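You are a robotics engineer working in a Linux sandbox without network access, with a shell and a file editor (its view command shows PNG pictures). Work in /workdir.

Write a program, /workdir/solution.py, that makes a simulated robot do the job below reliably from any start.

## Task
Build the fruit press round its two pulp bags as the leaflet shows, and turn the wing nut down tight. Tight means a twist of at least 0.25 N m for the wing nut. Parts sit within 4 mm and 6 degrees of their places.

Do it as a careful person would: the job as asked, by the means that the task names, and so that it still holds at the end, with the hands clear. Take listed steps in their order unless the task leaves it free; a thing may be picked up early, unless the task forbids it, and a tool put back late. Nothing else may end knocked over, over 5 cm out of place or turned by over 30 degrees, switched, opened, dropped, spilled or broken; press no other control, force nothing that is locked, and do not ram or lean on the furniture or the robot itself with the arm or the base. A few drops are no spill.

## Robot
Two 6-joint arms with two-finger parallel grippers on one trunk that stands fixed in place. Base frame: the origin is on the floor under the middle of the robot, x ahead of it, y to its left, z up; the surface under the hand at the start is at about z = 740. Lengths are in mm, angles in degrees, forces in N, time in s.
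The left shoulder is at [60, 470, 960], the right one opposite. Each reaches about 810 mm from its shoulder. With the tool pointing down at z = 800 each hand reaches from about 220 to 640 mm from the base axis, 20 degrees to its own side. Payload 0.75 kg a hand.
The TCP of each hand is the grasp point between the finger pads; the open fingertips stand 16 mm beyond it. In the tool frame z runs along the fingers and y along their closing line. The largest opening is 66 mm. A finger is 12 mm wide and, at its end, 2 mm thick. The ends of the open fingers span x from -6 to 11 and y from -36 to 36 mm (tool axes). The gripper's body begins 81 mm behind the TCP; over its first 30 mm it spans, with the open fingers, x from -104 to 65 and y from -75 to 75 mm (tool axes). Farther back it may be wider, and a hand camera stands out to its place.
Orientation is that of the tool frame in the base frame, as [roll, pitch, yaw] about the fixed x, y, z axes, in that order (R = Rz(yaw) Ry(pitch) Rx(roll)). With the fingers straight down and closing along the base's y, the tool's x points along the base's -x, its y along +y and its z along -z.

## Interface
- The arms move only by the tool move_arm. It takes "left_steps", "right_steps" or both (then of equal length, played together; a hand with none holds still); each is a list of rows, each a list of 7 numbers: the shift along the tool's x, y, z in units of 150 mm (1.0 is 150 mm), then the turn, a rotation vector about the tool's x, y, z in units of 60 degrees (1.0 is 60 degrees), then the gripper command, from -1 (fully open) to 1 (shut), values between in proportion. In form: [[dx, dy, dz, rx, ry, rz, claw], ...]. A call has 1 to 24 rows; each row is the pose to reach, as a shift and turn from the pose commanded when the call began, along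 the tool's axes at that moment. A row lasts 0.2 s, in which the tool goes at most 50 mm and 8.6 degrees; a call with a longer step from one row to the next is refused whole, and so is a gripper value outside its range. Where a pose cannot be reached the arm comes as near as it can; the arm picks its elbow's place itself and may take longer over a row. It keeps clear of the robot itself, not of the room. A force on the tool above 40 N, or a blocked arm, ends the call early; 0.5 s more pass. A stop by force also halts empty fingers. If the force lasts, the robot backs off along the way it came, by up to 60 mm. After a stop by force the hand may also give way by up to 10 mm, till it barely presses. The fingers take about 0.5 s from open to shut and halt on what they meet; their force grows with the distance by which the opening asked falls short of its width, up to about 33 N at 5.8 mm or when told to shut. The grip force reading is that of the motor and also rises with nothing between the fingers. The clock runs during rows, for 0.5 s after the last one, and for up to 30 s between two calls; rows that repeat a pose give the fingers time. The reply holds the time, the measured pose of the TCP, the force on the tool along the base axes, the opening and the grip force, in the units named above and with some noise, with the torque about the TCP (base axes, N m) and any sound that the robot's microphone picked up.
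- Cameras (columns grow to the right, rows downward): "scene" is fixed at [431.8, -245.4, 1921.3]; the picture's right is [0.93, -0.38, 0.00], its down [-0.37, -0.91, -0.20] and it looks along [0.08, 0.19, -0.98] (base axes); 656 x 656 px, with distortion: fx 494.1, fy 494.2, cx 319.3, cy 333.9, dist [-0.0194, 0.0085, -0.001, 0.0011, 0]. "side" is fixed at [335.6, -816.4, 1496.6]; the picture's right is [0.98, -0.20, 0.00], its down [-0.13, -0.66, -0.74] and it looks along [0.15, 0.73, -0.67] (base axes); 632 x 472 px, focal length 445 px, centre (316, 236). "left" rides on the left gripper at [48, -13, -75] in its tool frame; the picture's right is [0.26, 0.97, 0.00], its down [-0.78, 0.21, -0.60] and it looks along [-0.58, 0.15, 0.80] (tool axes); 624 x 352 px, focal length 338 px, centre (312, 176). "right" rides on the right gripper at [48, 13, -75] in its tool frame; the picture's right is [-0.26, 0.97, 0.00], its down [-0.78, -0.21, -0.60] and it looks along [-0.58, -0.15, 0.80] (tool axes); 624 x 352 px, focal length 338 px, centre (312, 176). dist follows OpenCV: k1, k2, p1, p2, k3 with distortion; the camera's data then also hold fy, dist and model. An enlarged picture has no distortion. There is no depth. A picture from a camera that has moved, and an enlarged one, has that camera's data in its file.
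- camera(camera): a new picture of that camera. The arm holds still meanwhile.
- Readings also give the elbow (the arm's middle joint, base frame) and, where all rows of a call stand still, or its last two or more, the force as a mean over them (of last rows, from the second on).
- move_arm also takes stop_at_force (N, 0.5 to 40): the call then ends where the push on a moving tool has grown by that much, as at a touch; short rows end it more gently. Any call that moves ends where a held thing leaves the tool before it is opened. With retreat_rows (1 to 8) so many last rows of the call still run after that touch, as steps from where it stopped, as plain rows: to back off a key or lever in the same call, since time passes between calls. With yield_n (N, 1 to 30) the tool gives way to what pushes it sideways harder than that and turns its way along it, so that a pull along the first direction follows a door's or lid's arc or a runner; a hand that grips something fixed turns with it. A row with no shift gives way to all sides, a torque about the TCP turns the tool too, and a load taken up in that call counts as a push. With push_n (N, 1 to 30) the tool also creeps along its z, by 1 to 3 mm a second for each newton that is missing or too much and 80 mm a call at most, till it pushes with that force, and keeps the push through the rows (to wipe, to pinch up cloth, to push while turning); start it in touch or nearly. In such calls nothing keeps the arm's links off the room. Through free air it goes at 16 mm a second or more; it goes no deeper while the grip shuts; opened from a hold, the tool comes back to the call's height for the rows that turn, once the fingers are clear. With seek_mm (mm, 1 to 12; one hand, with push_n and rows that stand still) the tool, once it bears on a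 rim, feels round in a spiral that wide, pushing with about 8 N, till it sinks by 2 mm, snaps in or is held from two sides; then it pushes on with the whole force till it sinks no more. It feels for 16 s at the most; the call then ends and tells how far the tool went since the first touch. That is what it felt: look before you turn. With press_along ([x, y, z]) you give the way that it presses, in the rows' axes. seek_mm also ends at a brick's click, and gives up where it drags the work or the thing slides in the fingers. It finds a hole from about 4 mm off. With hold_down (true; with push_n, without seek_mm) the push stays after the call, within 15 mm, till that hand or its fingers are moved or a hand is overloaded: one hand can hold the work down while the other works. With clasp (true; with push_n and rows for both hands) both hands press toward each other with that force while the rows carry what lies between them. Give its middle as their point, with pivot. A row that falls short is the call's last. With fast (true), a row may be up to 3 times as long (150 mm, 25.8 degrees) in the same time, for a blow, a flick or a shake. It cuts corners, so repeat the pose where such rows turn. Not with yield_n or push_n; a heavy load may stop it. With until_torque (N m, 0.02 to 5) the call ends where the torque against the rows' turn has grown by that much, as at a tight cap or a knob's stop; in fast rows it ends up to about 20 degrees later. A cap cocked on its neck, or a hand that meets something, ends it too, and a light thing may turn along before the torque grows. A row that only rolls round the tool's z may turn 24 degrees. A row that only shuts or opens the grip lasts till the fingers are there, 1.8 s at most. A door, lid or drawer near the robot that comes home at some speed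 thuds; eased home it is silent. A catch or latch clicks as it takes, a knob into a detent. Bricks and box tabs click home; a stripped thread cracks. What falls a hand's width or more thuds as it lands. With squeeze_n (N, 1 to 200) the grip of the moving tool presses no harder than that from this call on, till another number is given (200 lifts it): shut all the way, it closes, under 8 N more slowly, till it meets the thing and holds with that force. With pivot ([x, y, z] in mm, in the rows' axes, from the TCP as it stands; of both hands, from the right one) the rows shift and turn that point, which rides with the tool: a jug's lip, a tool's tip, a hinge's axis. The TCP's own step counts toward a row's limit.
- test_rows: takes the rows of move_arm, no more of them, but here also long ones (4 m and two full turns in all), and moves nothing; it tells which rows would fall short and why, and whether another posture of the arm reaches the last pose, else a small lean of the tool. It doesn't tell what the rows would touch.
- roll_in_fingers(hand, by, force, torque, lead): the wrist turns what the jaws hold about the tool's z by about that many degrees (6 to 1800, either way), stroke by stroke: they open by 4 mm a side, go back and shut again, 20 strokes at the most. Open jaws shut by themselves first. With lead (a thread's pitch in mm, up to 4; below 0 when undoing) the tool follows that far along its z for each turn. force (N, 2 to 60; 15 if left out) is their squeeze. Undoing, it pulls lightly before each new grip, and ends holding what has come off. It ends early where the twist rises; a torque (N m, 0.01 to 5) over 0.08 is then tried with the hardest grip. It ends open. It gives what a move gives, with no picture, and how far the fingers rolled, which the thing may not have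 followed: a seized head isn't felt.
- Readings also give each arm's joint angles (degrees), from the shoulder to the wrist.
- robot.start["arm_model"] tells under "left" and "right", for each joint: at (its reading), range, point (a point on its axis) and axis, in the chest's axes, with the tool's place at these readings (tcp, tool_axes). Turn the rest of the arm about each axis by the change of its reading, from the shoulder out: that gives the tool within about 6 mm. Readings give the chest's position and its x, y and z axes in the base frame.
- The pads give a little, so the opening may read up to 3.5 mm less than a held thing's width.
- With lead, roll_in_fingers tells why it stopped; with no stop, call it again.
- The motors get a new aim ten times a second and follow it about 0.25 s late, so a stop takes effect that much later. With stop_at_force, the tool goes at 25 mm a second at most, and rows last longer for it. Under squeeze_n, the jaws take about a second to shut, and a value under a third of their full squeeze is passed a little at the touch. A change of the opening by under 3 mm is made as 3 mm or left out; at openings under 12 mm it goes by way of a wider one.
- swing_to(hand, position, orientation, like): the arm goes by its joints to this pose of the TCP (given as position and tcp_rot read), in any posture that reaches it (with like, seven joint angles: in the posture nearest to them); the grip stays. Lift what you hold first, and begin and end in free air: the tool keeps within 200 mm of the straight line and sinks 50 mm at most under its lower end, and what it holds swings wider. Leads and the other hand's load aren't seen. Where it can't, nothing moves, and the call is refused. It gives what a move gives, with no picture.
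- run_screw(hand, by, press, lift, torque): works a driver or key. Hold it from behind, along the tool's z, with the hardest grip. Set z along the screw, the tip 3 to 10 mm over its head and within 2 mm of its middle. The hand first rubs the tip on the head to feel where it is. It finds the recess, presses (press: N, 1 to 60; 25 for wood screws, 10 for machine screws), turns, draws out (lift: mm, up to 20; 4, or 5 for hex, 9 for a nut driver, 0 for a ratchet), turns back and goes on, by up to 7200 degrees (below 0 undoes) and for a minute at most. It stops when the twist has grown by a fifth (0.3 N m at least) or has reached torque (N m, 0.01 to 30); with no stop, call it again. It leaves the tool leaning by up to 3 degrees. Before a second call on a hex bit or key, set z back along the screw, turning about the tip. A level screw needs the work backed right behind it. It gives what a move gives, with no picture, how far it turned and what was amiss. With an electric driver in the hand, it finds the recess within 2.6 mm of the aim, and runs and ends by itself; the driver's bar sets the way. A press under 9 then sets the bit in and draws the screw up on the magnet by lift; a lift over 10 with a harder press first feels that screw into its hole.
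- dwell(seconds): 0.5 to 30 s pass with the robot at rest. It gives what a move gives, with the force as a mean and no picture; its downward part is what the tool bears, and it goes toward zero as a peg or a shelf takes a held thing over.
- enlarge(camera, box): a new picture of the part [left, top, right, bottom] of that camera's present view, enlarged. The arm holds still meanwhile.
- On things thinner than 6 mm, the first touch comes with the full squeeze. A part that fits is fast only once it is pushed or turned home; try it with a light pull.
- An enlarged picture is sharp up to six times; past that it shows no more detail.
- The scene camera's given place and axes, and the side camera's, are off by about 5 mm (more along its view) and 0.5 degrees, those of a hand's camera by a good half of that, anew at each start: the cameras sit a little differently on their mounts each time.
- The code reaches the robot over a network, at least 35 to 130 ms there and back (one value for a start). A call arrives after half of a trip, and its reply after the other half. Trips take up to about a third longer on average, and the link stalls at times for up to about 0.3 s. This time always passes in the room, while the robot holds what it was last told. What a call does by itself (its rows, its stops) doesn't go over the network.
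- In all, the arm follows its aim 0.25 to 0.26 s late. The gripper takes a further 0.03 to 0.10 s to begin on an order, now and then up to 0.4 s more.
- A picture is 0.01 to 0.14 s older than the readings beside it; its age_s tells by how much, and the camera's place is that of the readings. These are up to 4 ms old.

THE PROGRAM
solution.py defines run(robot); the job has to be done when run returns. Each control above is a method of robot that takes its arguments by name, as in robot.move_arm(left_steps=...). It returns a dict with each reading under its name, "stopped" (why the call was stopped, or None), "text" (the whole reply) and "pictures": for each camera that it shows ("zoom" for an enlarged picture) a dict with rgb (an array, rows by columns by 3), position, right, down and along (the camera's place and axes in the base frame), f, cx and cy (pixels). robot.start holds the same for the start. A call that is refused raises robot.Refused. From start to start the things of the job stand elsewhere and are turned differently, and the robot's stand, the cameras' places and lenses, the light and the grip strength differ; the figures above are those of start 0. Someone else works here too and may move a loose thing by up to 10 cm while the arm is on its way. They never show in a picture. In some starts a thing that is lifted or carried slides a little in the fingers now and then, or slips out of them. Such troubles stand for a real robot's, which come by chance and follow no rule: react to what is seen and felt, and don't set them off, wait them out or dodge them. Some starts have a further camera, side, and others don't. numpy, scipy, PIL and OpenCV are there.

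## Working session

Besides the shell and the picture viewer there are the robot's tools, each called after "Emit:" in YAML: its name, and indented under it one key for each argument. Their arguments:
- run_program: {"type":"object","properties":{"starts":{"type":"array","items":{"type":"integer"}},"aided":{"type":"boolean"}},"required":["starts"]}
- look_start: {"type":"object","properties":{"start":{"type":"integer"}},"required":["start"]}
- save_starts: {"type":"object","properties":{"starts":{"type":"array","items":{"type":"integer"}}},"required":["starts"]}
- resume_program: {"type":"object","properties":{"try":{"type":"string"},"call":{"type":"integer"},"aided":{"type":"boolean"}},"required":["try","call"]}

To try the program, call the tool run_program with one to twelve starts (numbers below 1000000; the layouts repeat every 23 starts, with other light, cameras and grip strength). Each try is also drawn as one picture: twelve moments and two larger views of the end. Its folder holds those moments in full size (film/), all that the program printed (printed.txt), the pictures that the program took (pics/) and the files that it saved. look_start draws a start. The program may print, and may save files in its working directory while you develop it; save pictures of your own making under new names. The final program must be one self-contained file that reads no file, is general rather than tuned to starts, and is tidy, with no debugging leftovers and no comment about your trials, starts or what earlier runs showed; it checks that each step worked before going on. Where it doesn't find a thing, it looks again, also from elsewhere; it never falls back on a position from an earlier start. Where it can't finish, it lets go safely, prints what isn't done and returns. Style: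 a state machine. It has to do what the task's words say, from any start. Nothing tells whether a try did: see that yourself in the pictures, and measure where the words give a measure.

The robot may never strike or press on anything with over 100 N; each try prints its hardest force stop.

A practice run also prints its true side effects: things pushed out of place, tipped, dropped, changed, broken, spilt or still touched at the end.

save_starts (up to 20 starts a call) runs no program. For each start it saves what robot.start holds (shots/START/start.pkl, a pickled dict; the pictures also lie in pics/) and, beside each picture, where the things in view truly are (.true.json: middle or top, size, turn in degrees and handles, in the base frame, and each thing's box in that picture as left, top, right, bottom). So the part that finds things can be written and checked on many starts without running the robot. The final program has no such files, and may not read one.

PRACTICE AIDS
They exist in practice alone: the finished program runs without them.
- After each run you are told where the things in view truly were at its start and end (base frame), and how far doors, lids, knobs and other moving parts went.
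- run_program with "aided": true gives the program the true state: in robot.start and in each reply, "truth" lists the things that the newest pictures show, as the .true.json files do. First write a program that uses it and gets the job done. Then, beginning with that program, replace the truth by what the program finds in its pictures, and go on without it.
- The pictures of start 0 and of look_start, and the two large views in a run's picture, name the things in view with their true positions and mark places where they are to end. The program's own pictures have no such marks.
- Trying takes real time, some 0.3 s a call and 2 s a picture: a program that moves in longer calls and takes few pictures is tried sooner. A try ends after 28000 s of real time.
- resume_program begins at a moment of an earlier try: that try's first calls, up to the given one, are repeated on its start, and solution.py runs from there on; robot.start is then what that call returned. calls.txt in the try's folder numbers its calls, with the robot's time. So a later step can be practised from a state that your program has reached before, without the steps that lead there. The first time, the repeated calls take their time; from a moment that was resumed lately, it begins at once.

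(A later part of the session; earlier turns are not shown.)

Emit:
run_program:
  starts: [300,323,346,369,392,316,339,362,314,303,317,415]

```text
start 300: the program ran to its end; ended at 658 s after 410 calls; force stops 1, the hardest at 40 N; side effects: none; picture: runs/031_start300/film.png
truly, at the start (base frame, mm): spindle sleeve middle [405.0, -125.0, 792.0], turned -90.0 degrees; stave middle [633.0, 531.0, 745.0], turned -12.0 degrees; stave middle [419.0, 357.0, 812.0], turned -45.0 degrees; stave middle [637.0, 383.0, 802.0], turned 0.0 degrees; stave middle [381.0, 76.0, 757.0], turned 46.0 degrees; stave middle [490.0, 400.0, 767.0], turned -177.0 degrees; stave middle [681.0, 326.0, 757.0], turned 178.0 degrees; stave middle [679.0, 174.0, 757.0], turned -166.0 degrees; stave middle [379.0, 348.0, 757.0], turned -21.0 degrees; stave middle [585.0, 431.0, 757.0], turned 174.0 degrees; stave middle [496.0, 429.0, 757.0], turned 2.0 degrees; top hoop middle [444.0, 234.0, 761.0], turned -179.0 degrees; pulp bag middle [677.0, -175.0, 795.0], turned 139.0 degrees; half-round board middle [560.0, -165.0, 763.0], turned -90.0 degrees; press block middle [694.0, -264.0, 762.0], turned -159.0 degrees; pulp bag middle [540.0, -446.0, 760.0], turned -134.0 degrees
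truly, at the end (base frame, mm): spindle sleeve middle [405.0, -125.0, 792.0], turned -90.0 degrees; stave middle [633.0, 531.0, 745.0], turned -12.0 degrees; stave middle [419.0, 357.0, 812.0], turned -45.0 degrees; stave middle [637.0, 384.0, 802.0], turned 0.0 degrees; stave middle [381.0, 76.0, 757.0], turned 45.0 degrees; stave middle [490.0, 400.0, 767.0], turned -177.0 degrees; stave middle [715.0, 460.0, 745.0], turned -143.0 degrees; stave middle [679.0, 174.0, 757.0], turned -166.0 degrees; stave middle [379.0, 348.0, 757.0], turned -20.0 degrees; stave middle [585.0, 431.0, 757.0], turned 173.0 degrees; stave middle [496.0, 429.0, 757.0], turned 2.0 degrees; top hoop middle [444.0, 234.0, 761.0], turned -179.0 degrees; pulp bag middle [677.0, -175.0, 795.0], turned 139.0 degrees; half-round board middle [560.0, -165.0, 763.0], turned -90.0 degrees; press block middle [694.0, -263.0, 762.0], turned -160.0 degrees; pulp bag middle [540.0, -446.0, 760.0], turned -134.0 degrees
PICK: the stave is not where it was
PICK: the left hand did not get hold of the stave
NUDGE: the stave is not where it was
PICK: the stave is not where it was
PICK: the left hand did not get hold of the stave
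NUDGE: the left arm stopped: stopped in row 4 (left hand): the force on the tool passed its limit at 40 N (the readings are from after the stop); the commanded pose is now the measured one
Not done: fit the stave, fit the stave, tighten the wing nut
time 658 calls 410 pics 156 cpu 301

start 323: the program ran to its end; ended at 627 s after 398 calls; force stops 0; side effects: none; picture: runs/031_start323/film.png
truly, at the start (base frame, mm): spindle sleeve middle [405.0, -125.0, 792.0], turned -90.0 degrees; stave middle [633.0, 531.0, 745.0], turned -12.0 degrees; stave middle [419.0, 357.0, 812.0], turned -45.0 degrees; stave middle [637.0, 383.0, 802.0], turned 0.0 degrees; stave middle [381.0, 76.0, 757.0], turned 46.0 degrees; stave middle [490.0, 400.0, 767.0], turned -177.0 degrees; stave middle [681.0, 326.0, 757.0], turned 178.0 degrees; stave middle [679.0, 174.0, 757.0], turned -166.0 degrees; stave middle [379.0, 348.0, 757.0], turned -21.0 degrees; stave middle [585.0, 431.0, 757.0], turned 174.0 degrees; stave middle [496.0, 429.0, 757.0], turned 2.0 degrees; top hoop middle [444.0, 234.0, 761.0], turned -179.0 degrees; pulp bag middle [677.0, -175.0, 795.0], turned 139.0 degrees; half-round board middle [560.0, -165.0, 763.0], turned -90.0 degrees; press block middle [694.0, -264.0, 762.0], turned -159.0 degrees; pulp bag middle [540.0, -446.0, 760.0], turned -134.0 degrees
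truly, at the end (base frame, mm): spindle sleeve middle [405.0, -125.0, 792.0], turned -90.0 degrees; stave middle [633.0, 531.0, 745.0], turned -12.0 degrees; stave middle [419.0, 357.0, 812.0], turned -45.0 degrees; stave middle [637.0, 384.0, 802.0], turned 0.0 degrees; stave middle [381.0, 76.0, 757.0], turned 45.0 degrees; stave middle [490.0, 400.0, 767.0], turned -177.0 degrees; stave middle [680.0, 341.0, 757.0], turned 178.0 degrees; stave middle [720.0, 179.0, 745.0], turned -63.0 degrees; stave middle [379.0, 348.0, 757.0], turned -20.0 degrees; stave middle [585.0, 431.0, 757.0], turned 173.0 degrees; stave middle [496.0, 429.0, 757.0], turned 2.0 degrees; top hoop middle [444.0, 234.0, 761.0], turned -179.0 degrees; pulp bag middle [677.0, -175.0, 795.0], turned 139.0 degrees; half-round board middle [560.0, -165.0, 763.0], turned -90.0 degrees; press block middle [694.0, -263.0, 762.0], turned -160.0 degrees; pulp bag middle [540.0, -446.0, 760.0], turned -133.0 degrees
PICK: the stave is not where it was
PICK: the stave is not where it was
PICK: the stave is not where it was
Not done: fit the stave, fit the stave, tighten the wing nut
time 627 calls 398 pics 146 cpu 260

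start 346: the program ran to its end; ended at 677 s after 387 calls; force stops 0; side effects: none; picture: runs/031_start346/film.png
truly, at the start (base frame, mm): spindle sleeve middle [405.0, -125.0, 792.0], turned -90.0 degrees; stave middle [633.0, 531.0, 745.0], turned -12.0 degrees; stave middle [419.0, 357.0, 812.0], turned -45.0 degrees; stave middle [637.0, 383.0, 802.0], turned 0.0 degrees; stave middle [381.0, 76.0, 757.0], turned 46.0 degrees; stave middle [490.0, 400.0, 767.0], turned -177.0 degrees; stave middle [681.0, 326.0, 757.0], turned 178.0 degrees; stave middle [679.0, 174.0, 757.0], turned -166.0 degrees; stave middle [379.0, 348.0, 757.0], turned -21.0 degrees; stave middle [585.0, 431.0, 757.0], turned 174.0 degrees; stave middle [496.0, 429.0, 757.0], turned 2.0 degrees; top hoop middle [444.0, 234.0, 761.0], turned -179.0 degrees; pulp bag middle [677.0, -175.0, 795.0], turned 139.0 degrees; half-round board middle [560.0, -165.0, 763.0], turned -90.0 degrees; press block middle [694.0, -264.0, 762.0], turned -159.0 degrees; pulp bag middle [540.0, -446.0, 760.0], turned -134.0 degrees
truly, at the end (base frame, mm): spindle sleeve middle [405.0, -125.0, 792.0], turned -90.0 degrees; stave middle [633.0, 531.0, 745.0], turned -12.0 degrees; stave middle [419.0, 357.0, 812.0], turned -45.0 degrees; stave middle [637.0, 384.0, 802.0], turned 0.0 degrees; stave middle [381.0, 76.0, 757.0], turned 45.0 degrees; stave middle [490.0, 400.0, 767.0], turned -177.0 degrees; stave middle [681.0, 331.0, 757.0], turned 178.0 degrees; stave middle [715.0, 174.0, 745.0], turned -173.0 degrees; stave middle [379.0, 348.0, 757.0], turned -20.0 degrees; stave middle [585.0, 431.0, 757.0], turned 173.0 degrees; stave middle [496.0, 429.0, 757.0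], turned 2.0 degrees; top hoop middle [444.0, 234.0, 761.0], turned -179.0 degrees; pulp bag middle [677.0, -175.0, 795.0], turned 139.0 degrees; half-round board middle [560.0, -165.0, 763.0], turned -90.0 degrees; press block middle [694.0, -263.0, 762.0], turned -160.0 degrees; pulp bag middle [540.0, -446.0, 760.0], turned -133.0 degrees
PICK: the stave does not come up: the left arm stopped: stopped in row 3 (left hand): the held thing left the tool; the commanded pose is now the measured one
PICK: the left hand did not get hold of the stave
Not done: fit the stave, fit the stave, tighten the wing nut
time 677 calls 387 pics 146 cpu 313

start 369: the program ran to its end; ended at 647 s after 413 calls; force stops 0; side effects: none; picture: runs/031_start369/film.png
truly, at the start (base frame, mm): spindle sleeve middle [405.0, -125.0, 792.0], turned -90.0 degrees; stave middle [633.0, 531.0, 745.0], turned -12.0 degrees; stave middle [419.0, 357.0, 812.0], turned -45.0 degrees; stave middle [637.0, 383.0, 802.0], turned 0.0 degrees; stave middle [381.0, 76.0, 757.0], turned 46.0 degrees; stave middle [490.0, 400.0, 767.0], turned -177.0 degrees; stave middle [681.0, 326.0, 757.0], turned 178.0 degrees; stave middle [679.0, 174.0, 757.0], turned -166.0 degrees; stave middle [379.0, 348.0, 757.0], turned -21.0 degrees; stave middle [585.0, 431.0, 757.0], turned 174.0 degrees; stave middle [496.0, 429.0, 757.0], turned 2.0 degrees; top hoop middle [444.0, 234.0, 761.0], turned -179.0 degrees; pulp bag middle [677.0, -175.0, 795.0], turned 139.0 degrees; half-round board middle [560.0, -165.0, 763.0], turned -90.0 degrees; press block middle [694.0, -264.0, 762.0], turned -159.0 degrees; pulp bag middle [540.0, -446.0, 760.0], turned -134.0 degrees
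truly, at the end (base frame, mm): spindle sleeve middle [405.0, -125.0, 792.0], turned -90.0 degrees; stave middle [633.0, 531.0, 745.0], turned -12.0 degrees; stave middle [419.0, 357.0, 812.0], turned -45.0 degrees; stave middle [637.0, 384.0, 802.0], turned 0.0 degrees; stave middle [381.0, 76.0, 757.0], turned 47.0 degrees; stave middle [490.0, 400.0, 767.0], turned -177.0 degrees; stave middle [681.0, 331.0, 757.0], turned 178.0 degrees; stave middle [711.0, 160.0, 745.0], turned 95.0 degrees; stave middle [379.0, 348.0, 757.0], turned -21.0 degrees; stave middle [585.0, 431.0, 757.0], turned 174.0 degrees; stave middle [496.0, 429.0, 757.0], turned 2.0 degrees; top hoop middle [444.0, 234.0, 761.0], turned -179.0 degrees; pulp bag middle [677.0, -175.0, 795.0], turned 139.0 degrees; half-round board middle [560.0, -165.0, 763.0], turned -90.0 degrees; press block middle [694.0, -263.0, 762.0], turned -160.0 degrees; pulp bag middle [540.0, -446.0, 760.0], turned -134.0 degrees
PICK: the stave is not where it was
PICK: the stave is not where it was
NUDGE: a pose is out of the left arm's reach
PICK: the stave is not where it was
Not done: fit the stave, fit the stave, tighten the wing nut
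time 647 calls 413 pics 156 cpu 244

start 392: the program ran to its end; ended at 647 s after 397 calls; force stops 0; side effects: none; picture: runs/031_start392/film.png
truly, at the start (base frame, mm): spindle sleeve middle [405.0, -125.0, 792.0], turned -90.0 degrees; stave middle [633.0, 531.0, 745.0], turned -12.0 degrees; stave middle [419.0, 357.0, 812.0], turned -45.0 degrees; stave middle [637.0, 383.0, 802.0], turned 0.0 degrees; stave middle [381.0, 76.0, 757.0], turned 46.0 degrees; stave middle [490.0, 400.0, 767.0], turned -177.0 degrees; stave middle [681.0, 326.0, 757.0], turned 178.0 degrees; stave middle [679.0, 174.0, 757.0], turned -166.0 degrees; stave middle [379.0, 348.0, 757.0], turned -21.0 degrees; stave middle [585.0, 431.0, 757.0], turned 174.0 degrees; stave middle [496.0, 429.0, 757.0], turned 2.0 degrees; top hoop middle [444.0, 234.0, 761.0], turned -179.0 degrees; pulp bag middle [677.0, -175.0, 795.0], turned 139.0 degrees; half-round board middle [560.0, -165.0, 763.0], turned -90.0 degrees; press block middle [694.0, -264.0, 762.0], turned -159.0 degrees; pulp bag middle [540.0, -446.0, 760.0], turned -134.0 degrees
truly, at the end (base frame, mm): spindle sleeve middle [405.0, -125.0, 792.0], turned -90.0 degrees; stave middle [633.0, 531.0, 745.0], turned -12.0 degrees; stave middle [419.0, 357.0, 812.0], turned -45.0 degrees; stave middle [637.0, 384.0, 802.0], turned 0.0 degrees; stave middle [381.0, 76.0, 757.0], turned 45.0 degrees; stave middle [490.0, 400.0, 767.0], turned -177.0 degrees; stave middle [681.0, 331.0, 757.0], turned 178.0 degrees; stave middle [744.0, 172.0, 745.0], turned 20.0 degrees; stave middle [379.0, 348.0, 757.0], turned -20.0 degrees; stave middle [585.0, 431.0, 757.0], turned 173.0 degrees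; stave middle [496.0, 429.0, 757.0], turned 2.0 degrees; top hoop middle [444.0, 234.0, 761.0], turned -179.0 degrees; pulp bag middle [677.0, -175.0, 795.0], turned 139.0 degrees; half-round board middle [560.0, -165.0, 763.0], turned -90.0 degrees; press block middle [694.0, -264.0, 762.0], turned -159.0 degrees; pulp bag middle [540.0, -446.0, 760.0], turned -134.0 degrees
CHOOSE: no stave can be taken
Not done: fit the stave, fit the stave, tighten the wing nut
time 647 calls 397 pics 144 cpu 260

start 316: the program ran to its end; ended at 721 s after 420 calls; force stops 0; side effects: none; picture: runs/031_start316/film.png
truly, at the start (base frame, mm): spindle sleeve middle [355.0, -175.0, 792.0], turned -90.0 degrees; stave middle [545.0, 312.0, 812.0], turned -104.0 degrees; stave middle [348.0, 58.0, 757.0], turned 171.0 degrees; stave middle [530.0, 247.0, 781.0], turned -56.0 degrees; stave middle [400.0, 177.0, 776.0], turned -86.0 degrees; stave middle [641.0, 206.0, 754.0], turned -180.0 degrees; stave middle [476.0, 120.0, 757.0], turned 171.0 degrees; stave middle [620.0, 420.0, 755.0], turned -90.0 degrees; stave middle [455.0, 331.0, 757.0], turned 171.0 degrees; stave middle [336.0, 106.0, 757.0], turned 133.0 degrees; stave middle [644.0, 368.0, 800.0], turned -5.0 degrees; top hoop middle [395.0, 230.0, 761.0], turned -90.0 degrees; pulp bag middle [647.0, -193.0, 793.0], turned 11.0 degrees; half-round board middle [518.0, -248.0, 763.0], turned 84.0 degrees; press block middle [340.0, -107.0, 764.0], turned -52.0 degrees; pulp bag middle [620.0, -342.0, 795.0], turned 175.0 degrees
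truly, at the end (base frame, mm): spindle sleeve middle [355.0, -175.0, 792.0], turned -90.0 degrees; stave middle [545.0, 312.0, 812.0], turned -104.0 degrees; stave middle [348.0, 58.0, 757.0], turned 171.0 degrees; stave middle [530.0, 247.0, 781.0], turned -57.0 degrees; stave middle [400.0, 179.0, 775.0], turned -86.0 degrees; stave middle [641.0, 206.0, 753.0], turned -180.0 degrees; stave middle [421.0, 42.0, 757.0], turned 171.0 degrees; stave middle [620.0, 420.0, 755.0], turned -90.0 degrees; stave middle [455.0, 331.0, 757.0], turned 171.0 degrees; stave middle [336.0, 106.0, 757.0], turned 132.0 degrees; stave middle [644.0, 368.0, 800.0], turned -5.0 degrees; top hoop middle [395.0, 230.0, 761.0], turned -90.0 degrees; pulp bag middle [647.0, -194.0, 793.0], turned 11.0 degrees; half-round board middle [518.0, -248.0, 763.0], turned 84.0 degrees; press block middle [340.0, -107.0, 764.0], turned -52.0 degrees; pulp bag middle [620.0, -342.0, 795.0], turned 175.0 degrees
PICK: the stave is not where it was
PICK: the stave is not where it was
PICK: the left hand did not get hold of the stave
PICK: the left hand did not get hold of the stave
Not done: fit the stave, fit the stave, tighten the wing nut
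time 721 calls 420 pics 156 cpu 424

start 339: the program ran to its end; ended at 654 s after 386 calls; force stops 0; side effects: none; picture: runs/031_start339/film.png
truly, at the start (base frame, mm): spindle sleeve middle [355.0, -175.0, 792.0], turned -90.0 degrees; stave middle [545.0, 312.0, 812.0], turned -104.0 degrees; stave middle [348.0, 58.0, 757.0], turned 171.0 degrees; stave middle [530.0, 247.0, 781.0], turned -56.0 degrees; stave middle [400.0, 177.0, 776.0], turned -86.0 degrees; stave middle [641.0, 206.0, 754.0], turned -180.0 degrees; stave middle [476.0, 120.0, 757.0], turned 171.0 degrees; stave middle [620.0, 420.0, 755.0], turned -90.0 degrees; stave middle [455.0, 331.0, 757.0], turned 171.0 degrees; stave middle [336.0, 106.0, 757.0], turned 133.0 degrees; stave middle [644.0, 368.0, 800.0], turned -5.0 degrees; top hoop middle [395.0, 230.0, 761.0], turned -90.0 degrees; pulp bag middle [647.0, -194.0, 793.0], turned 11.0 degrees; half-round board middle [518.0, -248.0, 763.0], turned 83.0 degrees; press block middle [340.0, -107.0, 764.0], turned -52.0 degrees; pulp bag middle [620.0, -342.0, 795.0], turned 175.0 degrees
truly, at the end (base frame, mm): spindle sleeve middle [355.0, -175.0, 792.0], turned -90.0 degrees; stave middle [545.0, 312.0, 812.0], turned -104.0 degrees; stave middle [348.0, 58.0, 757.0], turned 171.0 degrees; stave middle [530.0, 247.0, 781.0], turned -56.0 degrees; stave middle [400.0, 178.0, 776.0], turned -86.0 degrees; stave middle [641.0, 206.0, 754.0], turned 180.0 degrees; stave middle [496.0, 123.0, 757.0], turned 171.0 degrees; stave middle [620.0, 420.0, 755.0], turned -90.0 degrees; stave middle [455.0, 331.0, 757.0], turned 171.0 degrees; stave middle [336.0, 106.0, 757.0], turned 133.0 degrees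; stave middle [644.0, 368.0, 800.0], turned -5.0 degrees; top hoop middle [395.0, 230.0, 761.0], turned -90.0 degrees; pulp bag middle [647.0, -194.0, 793.0], turned 11.0 degrees; half-round board middle [518.0, -248.0, 763.0], turned 83.0 degrees; press block middle [340.0, -107.0, 764.0], turned -52.0 degrees; pulp bag middle [620.0, -342.0, 795.0], turned 175.0 degrees
PICK: the left hand did not get hold of the stave
PICK: the left hand did not get hold of the stave
PICK: the left hand did not get hold of the stave
Not done: fit the stave, fit the stave, tighten the wing nut
time 654 calls 386 pics 146 cpu 445

start 362: the program ran to its end; ended at 424 s after 303 calls; force stops 0; side effects: none; picture: runs/031_start362/film.png
truly, at the start (base frame, mm): spindle sleeve middle [355.0, -175.0, 792.0], turned -90.0 degrees; stave middle [545.0, 312.0, 812.0], turned -104.0 degrees; stave middle [348.0, 58.0, 757.0], turned 171.0 degrees; stave middle [530.0, 247.0, 781.0], turned -56.0 degrees; stave middle [400.0, 177.0, 776.0], turned -86.0 degrees; stave middle [641.0, 206.0, 754.0], turned -180.0 degrees; stave middle [476.0, 120.0, 757.0], turned 171.0 degrees; stave middle [620.0, 420.0, 755.0], turned -90.0 degrees; stave middle [455.0, 331.0, 757.0], turned 171.0 degrees; stave middle [336.0, 106.0, 757.0], turned 133.0 degrees; stave middle [644.0, 368.0, 800.0], turned -5.0 degrees; top hoop middle [395.0, 230.0, 761.0], turned -90.0 degrees; pulp bag middle [647.0, -193.0, 793.0], turned 11.0 degrees; half-round board middle [518.0, -248.0, 763.0], turned 84.0 degrees; press block middle [340.0, -107.0, 764.0], turned -52.0 degrees; pulp bag middle [620.0, -342.0, 795.0], turned 175.0 degrees
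truly, at the end (base frame, mm): spindle sleeve middle [355.0, -175.0, 792.0], turned -90.0 degrees; stave middle [545.0, 312.0, 812.0], turned -104.0 degrees; stave middle [575.0, -2.0, 852.0], turned 17.0 degrees; stave middle [530.0, 247.0, 781.0], turned -53.0 degrees; stave middle [399.0, 181.0, 775.0], turned -86.0 degrees; stave middle [641.0, 206.0, 754.0], turned -180.0 degrees; stave middle [575.0, -38.0, 852.0], turned -18.0 degrees; stave middle [620.0, 420.0, 755.0], turned -90.0 degrees; stave middle [455.0, 331.0, 757.0], turned 171.0 degrees; stave middle [336.0, 106.0, 757.0], turned 135.0 degrees; stave middle [644.0, 368.0, 800.0], turned -5.0 degrees; top hoop middle [394.0, 231.0, 761.0], turned -90.0 degrees; pulp bag middle [647.0, -193.0, 793.0], turned 11.0 degrees; half-round board middle [518.0, -248.0, 763.0], turned 84.0 degrees; press block middle [340.0, -107.0, 764.0], turned -52.0 degrees; pulp bag middle [620.0, -342.0, 795.0], turned 175.0 degrees
PICK: the stave lies otherwise than it seemed
Not done: tighten the wing nut
time 424 calls 303 pics 113 cpu 153

start 314: the program ran to its end; ended at 532 s after 357 calls; force stops 0; side effects: none; picture: runs/031_start314/film.png
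truly, at the start (base frame, mm): spindle sleeve middle [355.0, -175.0, 792.0], turned -90.0 degrees; stave middle [530.0, 332.0, 781.0], turned -78.0 degrees; stave middle [456.0, 430.0, 759.0], turned 143.0 degrees; stave middle [706.0, 341.0, 745.0], turned -136.0 degrees; stave middle [540.0, 111.0, 757.0], turned 172.0 degrees; stave middle [482.0, 208.0, 767.0], turned -13.0 degrees; stave middle [476.0, 230.0, 757.0], turned 165.0 degrees; stave middle [651.0, 160.0, 751.0], turned 177.0 degrees; stave middle [450.0, 340.0, 757.0], turned -42.0 degrees; stave middle [512.0, 491.0, 745.0], turned 171.0 degrees; stave middle [622.0, 212.0, 812.0], turned -56.0 degrees; top hoop middle [344.0, 222.0, 761.0], turned -105.0 degrees; pulp bag middle [446.0, -257.0, 795.0], turned 102.0 degrees; half-round board middle [510.0, -215.0, 763.0], turned -90.0 degrees; press block middle [337.0, -122.0, 764.0], turned 26.0 degrees; pulp bag middle [634.0, -380.0, 795.0], turned -112.0 degrees
truly, at the end (base frame, mm): spindle sleeve middle [355.0, -175.0, 792.0], turned -90.0 degrees; stave middle [530.0, 332.0, 781.0], turned -77.0 degrees; stave middle [456.0, 430.0, 758.0], turned 142.0 degrees; stave middle [706.0, 341.0, 745.0], turned -136.0 degrees; stave middle [575.0, -2.0, 852.0], turned -162.0 degrees; stave middle [482.0, 208.0, 767.0], turned -13.0 degrees; stave middle [476.0, 230.0, 757.0], turned 165.0 degrees; stave middle [575.0, -38.0, 852.0], turned 162.0 degrees; stave middle [450.0, 340.0, 757.0], turned -42.0 degrees; stave middle [512.0, 491.0, 745.0], turned 171.0 degrees; stave middle [745.0, 169.0, 745.0], turned 128.0 degrees; top hoop middle [344.0, 222.0, 761.0], turned -105.0 degrees; pulp bag middle [446.0, -257.0, 795.0], turned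 102.0 degrees; half-round board middle [510.0, -215.0, 763.0], turned -90.0 degrees; press block middle [337.0, -122.0, 764.0], turned 26.0 degrees; pulp bag middle [634.0, -380.0, 795.0], turned -112.0 degrees
Not done: tighten the wing nut
time 532 calls 357 pics 125 cpu 173

start 303: the program ran to its end; ended at 878 s after 621 calls; force stops 0; side effects: none; picture: runs/031_start303/film.png
truly, at the start (base frame, mm): spindle sleeve middle [355.0, -175.0, 792.0], turned -90.0 degrees; stave middle [601.0, 107.0, 757.0], turned -175.0 degrees; stave middle [296.0, 111.0, 752.0], turned 0.0 degrees; stave middle [525.0, 217.0, 812.0], turned -111.0 degrees; stave middle [432.0, 168.0, 757.0], turned 174.0 degrees; stave middle [340.0, 135.0, 757.0], turned 174.0 degrees; stave middle [696.0, 422.0, 745.0], turned -63.0 degrees; stave middle [644.0, 86.0, 800.0], turned 174.0 degrees; stave middle [584.0, 422.0, 755.0], turned 90.0 degrees; stave middle [561.0, 150.0, 812.0], turned -22.0 degrees; stave middle [708.0, 298.0, 745.0], turned 161.0 degrees; top hoop middle [388.0, 308.0, 761.0], turned -124.0 degrees; pulp bag middle [624.0, -213.0, 795.0], turned 114.0 degrees; half-round board middle [325.0, -51.0, 763.0], turned -165.0 degrees; press block middle [322.0, -119.0, 764.0], turned -173.0 degrees; pulp bag middle [696.0, -335.0, 760.0], turned 99.0 degrees
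truly, at the end (base frame, mm): spindle sleeve middle [355.0, -175.0, 792.0], turned -90.0 degrees; stave middle [601.0, 107.0, 757.0], turned -175.0 degrees; stave middle [575.0, -2.0, 852.0], turned -162.0 degrees; stave middle [525.0, 217.0, 812.0], turned -111.0 degrees; stave middle [432.0, 168.0, 757.0], turned 174.0 degrees; stave middle [340.0, 135.0, 757.0], turned 174.0 degrees; stave middle [696.0, 422.0, 745.0], turned -63.0 degrees; stave middle [644.0, 86.0, 800.0], turned 174.0 degrees; stave middle [584.0, 422.0, 755.0], turned 90.0 degrees; stave middle [561.0, 150.0, 812.0], turned -22.0 degrees; stave middle [708.0, 298.0, 745.0], turned 161.0 degrees; top hoop middle [388.0, 308.0, 761.0], turned -124.0 degrees; pulp bag middle [624.0, -213.0, 795.0], turned 114.0 degrees; half-round board middle [325.0, -51.0, 763.0], turned -165.0 degrees; press block middle [322.0, -119.0, 764.0], turned -173.0 degrees; pulp bag middle [696.0, -335.0, 760.0], turned 99.0 degrees
CHOOSE: no stave can be taken
CHOOSE: no stave can be taken
CHOOSE: no stave can be taken
CHOOSE: no stave can be taken
CHOOSE: no stave can be taken
CHOOSE: no stave can be taken
CHOOSE: no stave can be taken
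CHOOSE: no stave can be taken
CHOOSE: no stave can be taken
Not done: fit the stave, tighten the wing nut
time 878 calls 621 pics 248 cpu 196

start 317: the program ran to its end; ended at 749 s after 439 calls; force stops 0; side effects: none; picture: runs/031_start317/film.png
truly, at the start (base frame, mm): spindle sleeve middle [355.0, -175.0, 792.0], turned -90.0 degrees; stave middle [405.0, 366.0, 757.0], turned 172.0 degrees; stave middle [597.0, 81.0, 765.0], turned 111.0 degrees; stave middle [622.0, 119.0, 757.0], turned 111.0 degrees; stave middle [516.0, 302.0, 767.0], turned -93.0 degrees; stave middle [396.0, -149.0, 757.0], turned 172.0 degrees; stave middle [572.0, 417.0, 800.0], turned -95.0 degrees; stave middle [522.0, 127.0, 772.0], turned 83.0 degrees; stave middle [536.0, 376.0, 757.0], turned 172.0 degrees; stave middle [631.0, 177.0, 812.0], turned 110.0 degrees; stave middle [337.0, 85.0, 757.0], turned 172.0 degrees; top hoop middle [395.0, 230.0, 761.0], turned -90.0 degrees; pulp bag middle [595.0, -215.0, 795.0], turned -90.0 degrees; half-round board middle [510.0, -215.0, 763.0], turned -90.0 degrees; press block middle [394.0, -243.0, 764.0], turned -124.0 degrees; pulp bag middle [618.0, -404.0, 795.0], turned -120.0 degrees
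truly, at the end (base frame, mm): spindle sleeve middle [355.0, -175.0, 792.0], turned -90.0 degrees; stave middle [405.0, 366.0, 757.0], turned 172.0 degrees; stave middle [658.0, 48.0, 753.0], turned 180.0 degrees; stave middle [641.0, 130.0, 756.0], turned -180.0 degrees; stave middle [516.0, 302.0, 767.0], turned -93.0 degrees; stave middle [396.0, -149.0, 757.0], turned 171.0 degrees; stave middle [572.0, 417.0, 800.0], turned -95.0 degrees; stave middle [519.0, 125.0, 767.0], turned 95.0 degrees; stave middle [536.0, 376.0, 757.0], turned 171.0 degrees; stave middle [631.0, 177.0, 812.0], turned 110.0 degrees; stave middle [337.0, 85.0, 757.0], turned 171.0 degrees; top hoop middle [395.0, 230.0, 761.0], turned -90.0 degrees; pulp bag middle [595.0, -215.0, 795.0], turned -90.0 degrees; half-round board middle [510.0, -215.0, 763.0], turned -90.0 degrees; press block middle [394.0, -243.0, 764.0], turned -124.0 degrees; pulp bag middle [618.0, -404.0, 795.0], turned -120.0 degrees
CHOOSE: no stave can be taken
NUDGE: the stave lies otherwise than it seemed
NUDGE: a pose is out of the left arm's reach
Not done: fit the stave, fit the stave, tighten the wing nut
time 749 calls 439 pics 164 cpu 286

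start 415: the program ran to its end; ended at 677 s after 392 calls; force stops 0; side effects: none; picture: runs/031_start415/film.png
truly, at the start (base frame, mm): spindle sleeve middle [405.0, -125.0, 792.0], turned -90.0 degrees; stave middle [633.0, 531.0, 745.0], turned -12.0 degrees; stave middle [419.0, 357.0, 812.0], turned -45.0 degrees; stave middle [637.0, 384.0, 802.0], turned 0.0 degrees; stave middle [381.0, 76.0, 757.0], turned 46.0 degrees; stave middle [490.0, 400.0, 767.0], turned -177.0 degrees; stave middle [681.0, 326.0, 757.0], turned 178.0 degrees; stave middle [679.0, 174.0, 757.0], turned -166.0 degrees; stave middle [379.0, 348.0, 757.0], turned -21.0 degrees; stave middle [585.0, 431.0, 757.0], turned 174.0 degrees; stave middle [496.0, 429.0, 757.0], turned 2.0 degrees; top hoop middle [444.0, 234.0, 761.0], turned -179.0 degrees; pulp bag middle [677.0, -175.0, 795.0], turned 139.0 degrees; half-round board middle [560.0, -165.0, 763.0], turned -90.0 degrees; press block middle [694.0, -263.0, 762.0], turned -159.0 degrees; pulp bag middle [540.0, -446.0, 760.0], turned -134.0 degrees
truly, at the end (base frame, mm): spindle sleeve middle [405.0, -125.0, 792.0], turned -90.0 degrees; stave middle [633.0, 531.0, 745.0], turned -12.0 degrees; stave middle [419.0, 357.0, 812.0], turned -45.0 degrees; stave middle [637.0, 385.0, 802.0], turned 0.0 degrees; stave middle [381.0, 76.0, 757.0], turned 45.0 degrees; stave middle [490.0, 400.0, 767.0], turned -177.0 degrees; stave middle [678.0, 311.0, 757.0], turned 178.0 degrees; stave middle [723.0, 157.0, 745.0], turned 52.0 degrees; stave middle [379.0, 348.0, 757.0], turned -20.0 degrees; stave middle [585.0, 431.0, 757.0], turned 173.0 degrees; stave middle [496.0, 429.0, 757.0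], turned 2.0 degrees; top hoop middle [444.0, 234.0, 761.0], turned -179.0 degrees; pulp bag middle [677.0, -174.0, 795.0], turned 139.0 degrees; half-round board middle [560.0, -165.0, 763.0], turned -90.0 degrees; press block middle [694.0, -263.0, 762.0], turned -160.0 degrees; pulp bag middle [540.0, -446.0, 760.0], turned -133.0 degrees
PICK: the stave is not where it was
Not done: fit the stave, fit the stave, tighten the wing nut
time 677 calls 392 pics 146 cpu 302
```

```bash
cd /workdir; ls; wc -l src/*; diff -r tmp/src_v10 src; cat tmp/m_hard.py; cat build.sh
```

```text
build.sh
dev.py
devlog.py
devstarts.py
dv.py
exp1.py
exp2.py
exp3.py
exp4.py
exp5.py
exp6.py
exp_arm.py
exp_arm2.py
exp_ba.py
exp_ba2.py
exp_fit.py
fv.py
kin.py
lg
lib.py
mock.py
mock0.py
off.py
pics
py
rs.py
runs
shots
solution.py
src
st
start0
tmp
tools_mont.py
tools_sub.py
   296 src/10_geometry.py
    22 src/20_kit.py
   151 src/25_parts.py
   347 src/30_vision.py
   199 src/35_finder.py
   208 src/40_arm_model.py
   259 src/45_arm.py
   442 src/50_planner.py
   242 src/52_nudging.py
    19 src/55_leaflet.py
   197 src/60_cell.py
   347 src/70_skills.py
   159 src/75_nut.py
   229 src/80_machine.py
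  3117 total
diff -r tmp/src_v10/50_planner.py src/50_planner.py
16c16,17
<     spare = np.minimum(q - LOWEST, HIGHEST - q).min(-1)
---
>     # The upper arm sags toward the end of its range, so it is never aimed there.
>     spare = np.minimum(q - LOWEST, HIGHEST - 3 * LIFT - q).min(-1)
395c396
< ASKEW = [(0, 0, 3)] + [(yaw, lean, 3) for yaw in (0, -13, 13, -26, 26) for lean in (0, 12, 24, -12, -24) if yaw or lean]
---
> ASKEW = [(yaw, lean, 3) for yaw in (0, -13, 13, -26, 26, -39, 39) for lean in (0, 12, 24, -12, -24) if np.hypot(yaw, lean) < 42]
diff -r tmp/src_v10/52_nudging.py src/52_nudging.py
31c31
<         aims = (turn(Z, azimuths)[:, None, None] @ turn(Y, np.arange(114, 181, 11))[:, None]
---
>         aims = (turn(Z, azimuths)[:, None, None] @ turn(Y, np.array([114, 125, 136, 141.5, 147, 158, 169, 180]))[:, None]
52a53,64
> def flanks(stave):
>     """Spots round a lying stave, however it is tilted, each with the level normal of its outline."""
>     axis, corners = stave.pose[:3, 2], stave.kind.corners @ stave.pose[:3, :3].T
>     along, across = unit([axis * [1, 1, 0], np.cross(Z, axis)])
>     for normal, station in ((along, 0), (-along, 0), *itertools.product((across, -across), (-54, -30, 0, 30, 54))):
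>         face = corners[np.argsort(corners @ normal)[-4:]]
>         spot = stave.middle + face.mean(0) + station * axis + np.ptp(face @ normal) / 2 * (normal - Z)
>         ground = MAT if MAT_COLUMN.distance(spot + np.outer((0, 8), normal)).min() < 6 else TABLE
>         if spot[2] > ground - 0.5:
>             yield np.append(spot[:2], max(spot[2], ground + 4.5)), normal, 0.0
> 
> 
65a78,79
>     if part.kind is STAVE and abs(part.pose[2, 2]) < 0.3:
>         sides[:], holds = False, list(flanks(part))
174,175c188,189
<         # On a part's top the fingertips tend to slide, the more so if it has been tried already.
<         doubt = (not hold[2]) + (hold[1][2] > 0.5) * (3 + 2 * sum(old.on_top for old in past))
---
>         # On a part's top the fingertips tend to slide, the more so if it slopes or has been tried already.
>         doubt = (not hold[2]) + (hold[1][2] > 0.5) * (3 + 250 * (1 - hold[1][2]) ** 2 + sum(old.on_top for old in past))
diff -r tmp/src_v10/70_skills.py src/70_skills.py
199c199,200
<     """Slides a part along the bench, or stands it up. By its top, a part follows a light, quick stroke best."""
---
>     """Slides a part along the bench, or stands it up. By its top, a part follows a light, quick stroke best,
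>     but one that leans needs a firm one."""
206c207,208
<         drag(nudge, nudge.stroke, min(np.linalg.norm(nudge.stroke) / 5, 6), *((2.4, 25) if nudge.on_top else (1, 6)))
---
>         style = (1, 6) if not nudge.on_top else (2.4, 25) if unit(nudge.touch)[2] < -0.97 else (4.5, 6)
>         drag(nudge, nudge.stroke, min(np.linalg.norm(nudge.stroke) / 5, 6), *style)
diff -r tmp/src_v10/75_nut.py src/75_nut.py
10,13c10,13
< # How far the hand twists at a time; near the end of the thread less, so as not to turn the whole press.
< LONG_TWIST, SHORT_TWIST = 70.0, 40.0
< # Having slid round the hub by this angle, the jaws bear on the wings.
< ON_WINGS = 20.0
---
> # How far the hand twists at a time; near the end of the thread less, so as not to turn the whole press, unless with care.
> LONG_TWIST, SHORT_TWIST, CAREFUL_TWIST = 70.0, 40.0, 50.0
> # Having slid round the hub by the first angle, the jaws may bear on the wings; by the second, they bear hard.
> ON_WINGS, HARD_ON_WINGS = 20.0, 36.0
91c91
< def plan_twisting(cell):
---
> def plan_twisting(cell, careful):
98c98,99
<     longest = LONG_TWIST if thread_left(cell) > 0.4 else SHORT_TWIST
---
>     needed = CAREFUL_TWIST if careful else SHORT_TWIST
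>     longest = needed if careful or thread_left(cell) < 0.4 else LONG_TWIST
102c103
<         scores += angle / 8 - 4 * (angle - askew < SHORT_TWIST) - 0.1 * np.abs(askew)
---
>         scores += angle / 8 - 0.4 * (needed - angle + askew).clip(0) - 0.1 * np.abs(askew)
128,129c129,130
< def twist_nut(cell, snug):
<     """Grips the nut's hub and twists it as far as the hand can go; with care, if the nut is snug.
---
> def twist_nut(cell, careful):
>     """Grips the nut's hub and twists it as far as the hand can go; it should be careful if the nut is snug.
132,134c133,135
<     arm, grasp, way, angle = plan_twisting(cell)
<     nut, angles = cell.built[-1], np.arange(4, angle + 0.1, 1.2 if snug else (angle - 4) / 22)
<     turns, to_wings = turn(Z, -angles), ON_WINGS + azimuth(grasp[:3, 1]) % 180 - 90
---
>     arm, grasp, way, angle = plan_twisting(cell, careful)
>     nut, angles = cell.built[-1], np.arange(4, angle + 0.1, 1.2 if careful else (angle - 4) / 22)
>     turns, askew = turn(Z, -angles), azimuth(grasp[:3, 1]) % 180 - 90
149c150
<     resisted = wring(cell, arm, start @ turns @ inv(start) @ gripped, snug & (angles > to_wings))
---
>     resisted = wring(cell, arm, start @ turns @ inv(start) @ gripped, careful & (angles > ON_WINGS + askew))
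151c152
<     if resisted or snug or arm.opening > 35:
---
>     if resisted or careful or arm.opening > 35:
157c158,159
<     return went, snug, snug and turned - went > to_wings + (0 if resisted else 10)
---
>     slid = turned - went - askew
>     return went, snug, snug and (slid > ON_WINGS if resisted else careful and slid > HARD_ON_WINGS)
diff -r tmp/src_v10/80_machine.py src/80_machine.py
13c13
<     PATIENCE, ENDURANCE = 20, 70
---
>     PATIENCE, ENDURANCE = 28, 70
TABLE_={1: ([[-88.0, -312.0], [-10.0, -195.0], [86.0, -415.0], [-179.0, -76.0], [124.0, -294.0]], [[110.0, 144.0], [111.0, 296.0]]), 4: ([[-156.0, -243.0], [-195.0, -31.0], [15.0, -224.0], [-198.0, -99.0], [-72.0, -162.0]], [[82.0, 126.0], [-224.0, 131.0]]), 7: ([[-204.0, -270.0], [3.0, -389.0], [-23.0, -210.0], [-208.0, -52.0], [-90.0, -195.0]], [[181.0, 347.0], [119.0, 279.0]]), 9: ([[-214.0, -243.0], [-11.0, -195.0], [-10.0, -325.0], [50.0, -266.0], [-191.0, -468.0]], []), 10: ([[-218.0, -52.0], [-10.0, -195.0], [58.0, -350.0], [-82.0, -212.0], [-85.0, -303.0]], []), 15: ([[-211.0, 61.0], [-10.0, -195.0], [87.0, -159.0], [-127.0, -230.0], [-183.0, -102.0]], [[20.0, 131.0], [131.0, 180.0]]), 16: ([[-172.0, -255.0], [-11.0, -195.0], [-66.0, -411.0], [25.0, -360.0], [-240.0, -167.0]], []), 17: ([[-169.0, -210.0], [-24.0, -346.0], [-2.0, -228.0], [-182.0, -288.0], [-180.0, -87.0]], [[-44.0, 140.0], [121.0, 226.0]]), 18: ([[-10.0, -195.0], [-44.0, -440.0], [-199.0, -24.0], [-127.0, -223.0], [-235.0, -290.0]], [[77.0, 101.0], [103.0, 139.0]]), 19: ([[-199.0, -294.0], [-25.0, -262.0], [-50.0, -417.0], [-206.0, 38.0], [-101.0, -297.0]], [[0, 189]])}
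def main(b):
    D.cap=900
    b.start(); b.survey(); c=b.cell
    mine=np.array([p.middle[:2] for p in c.loose if p.kind.name in('board','block','plate')])
    l=min(TABLE_,key=lambda l:np.linalg.norm(np.array(TABLE_[l][0])[:,None]-mine,axis=2).min(1).mean())
    hard=np.array(TABLE_[l][1]).reshape(-1,2)
    staves=[p for p in c.loose if p.kind is STAVE]
    mark=[min(staves,key=lambda p:np.linalg.norm(p.middle[:2]-h)) for h in hard]
    bags=[]
    easy=[p.middle.copy() for p in c.loose if p not in mark and p not in bags and p.kind in(STAVE,BAG)]
    LOG('LAYOUT',l,[p.middle.round() for p in mark+bags])
    b.jobs=LEAFLET[12:12+len(bags)]+LEAFLET[1:1+len(mark)]
    b.jobs=LEAFLET[1:1+len(mark)]+LEAFLET[12:12+len(bags)]
    plan_for=b.plan_for
    def only(parts):
        parts=[p for p in parts if min(np.linalg.norm(p.middle-e) for e in easy)>14]
        return plan_for(parts) if parts else None
    b.plan_for=only
    b.crank=b.finish
    Builder.PATIENCE=9
    b.run(State.CHOOSE)
def _loose(r,b,cell,arm): LOG('WORK LOOSE',r,arm.held.middle)
wrap(globals(),'work_loose',_loose)
#!/bin/bash
# usage: build.sh [extra dev files]; lib.py = the sources alone, solution.py = sources + extras
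cd /workdir; cat src/*.py > lib.py; cat lib.py "$@" > solution.py
```

```bash
cd /workdir; W=220 ./st 31 300
```

```text
5s c3 SURVEY sleeve 
75s c58 NUDGE side stave[111 296 758] left tip[107 224 758] dir[0.37,0.04,-0.93] stroke[2 40 0] to[114 336 757] score -12.7
130s c76 SURVEY stave 
154s c101 NUDGE side stave[112 300 757] left tip[109 228 758] dir[0.48,0.25,-0.84] stroke[22 61 0] to[122 360 754] score -23.0
206s c116 SURVEY stave 
230s c141 PICK stave[-42 428 810] left w10 pad[0 8 42] dir[0.83,0.01,-0.55] q[4 15 136 7 -28 -2] then None score 15.0 skew 0
255s c149 PRINT PICK: the stave is not where it was
256s c150 SURVEY stave 
320s c208 PICK stave[114 331 757] left w30 pad[3 0 -56] dir[0.24,-0.44,-0.86] q[-4 62 50 31 58 101] then right score 0.3 skew 26
345s c216 PRINT PICK: the left hand did not get hold of the stave
348s c218 SURVEY stave 
372s c243 NUDGE side stave[-42 428 813] left tip[-31 412 769] dir[0.13,0.61,-0.78] stroke[6 19 0] to[-37 441 800] score 8.7
393s c248 PRINT NUDGE: the stave is not where it was
396s c250 SURVEY stave 
418s c275 PICK stave[-43 428 813] left w10 pad[0 8 52] dir[0.97,0.01,-0.23] q[4 25 142 3 -65 2] then None score 16.1 skew 0
442s c283 PRINT PICK: the stave is not where it was
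443s c284 SURVEY stave 
468s c311 NUDGE top stave[133 313 751] left tip[134 365 762] dir[0.39,-0.49,-0.78] stroke[0 125 0] to[133 438 745] score -13.4
528s c331 SURVEY stave 
556s c357 PICK stave[134 432 752] left w10 pad[-0 -8 25] dir[0.59,-0.43,-0.68] q[-11 55 73 -115 -36 21] then None score 10.9 skew 24
578s c370 PRINT PICK: the left hand did not get hold of the stave
581s c372 SURVEY stave 
610s c400 NUDGE side stave[143 431 745] left tip[117 462 744] dir[0.58,-0.22,-0.78] stroke[63 16 0] to[188 445 745] score -12.4
653s c409 STOPPED row 4 (left hand): the force on the tool passed its limit at 40 N (the readings are from after the stop)
653s c409 PRINT NUDGE: the left arm stopped: stopped in row 4 (left hand): the force on the tool passed its limit at 40 N (the readings are from after the stop)
658s c410 PRINT Not done: fit the stave,fit the stave,tighten the wing nut
```

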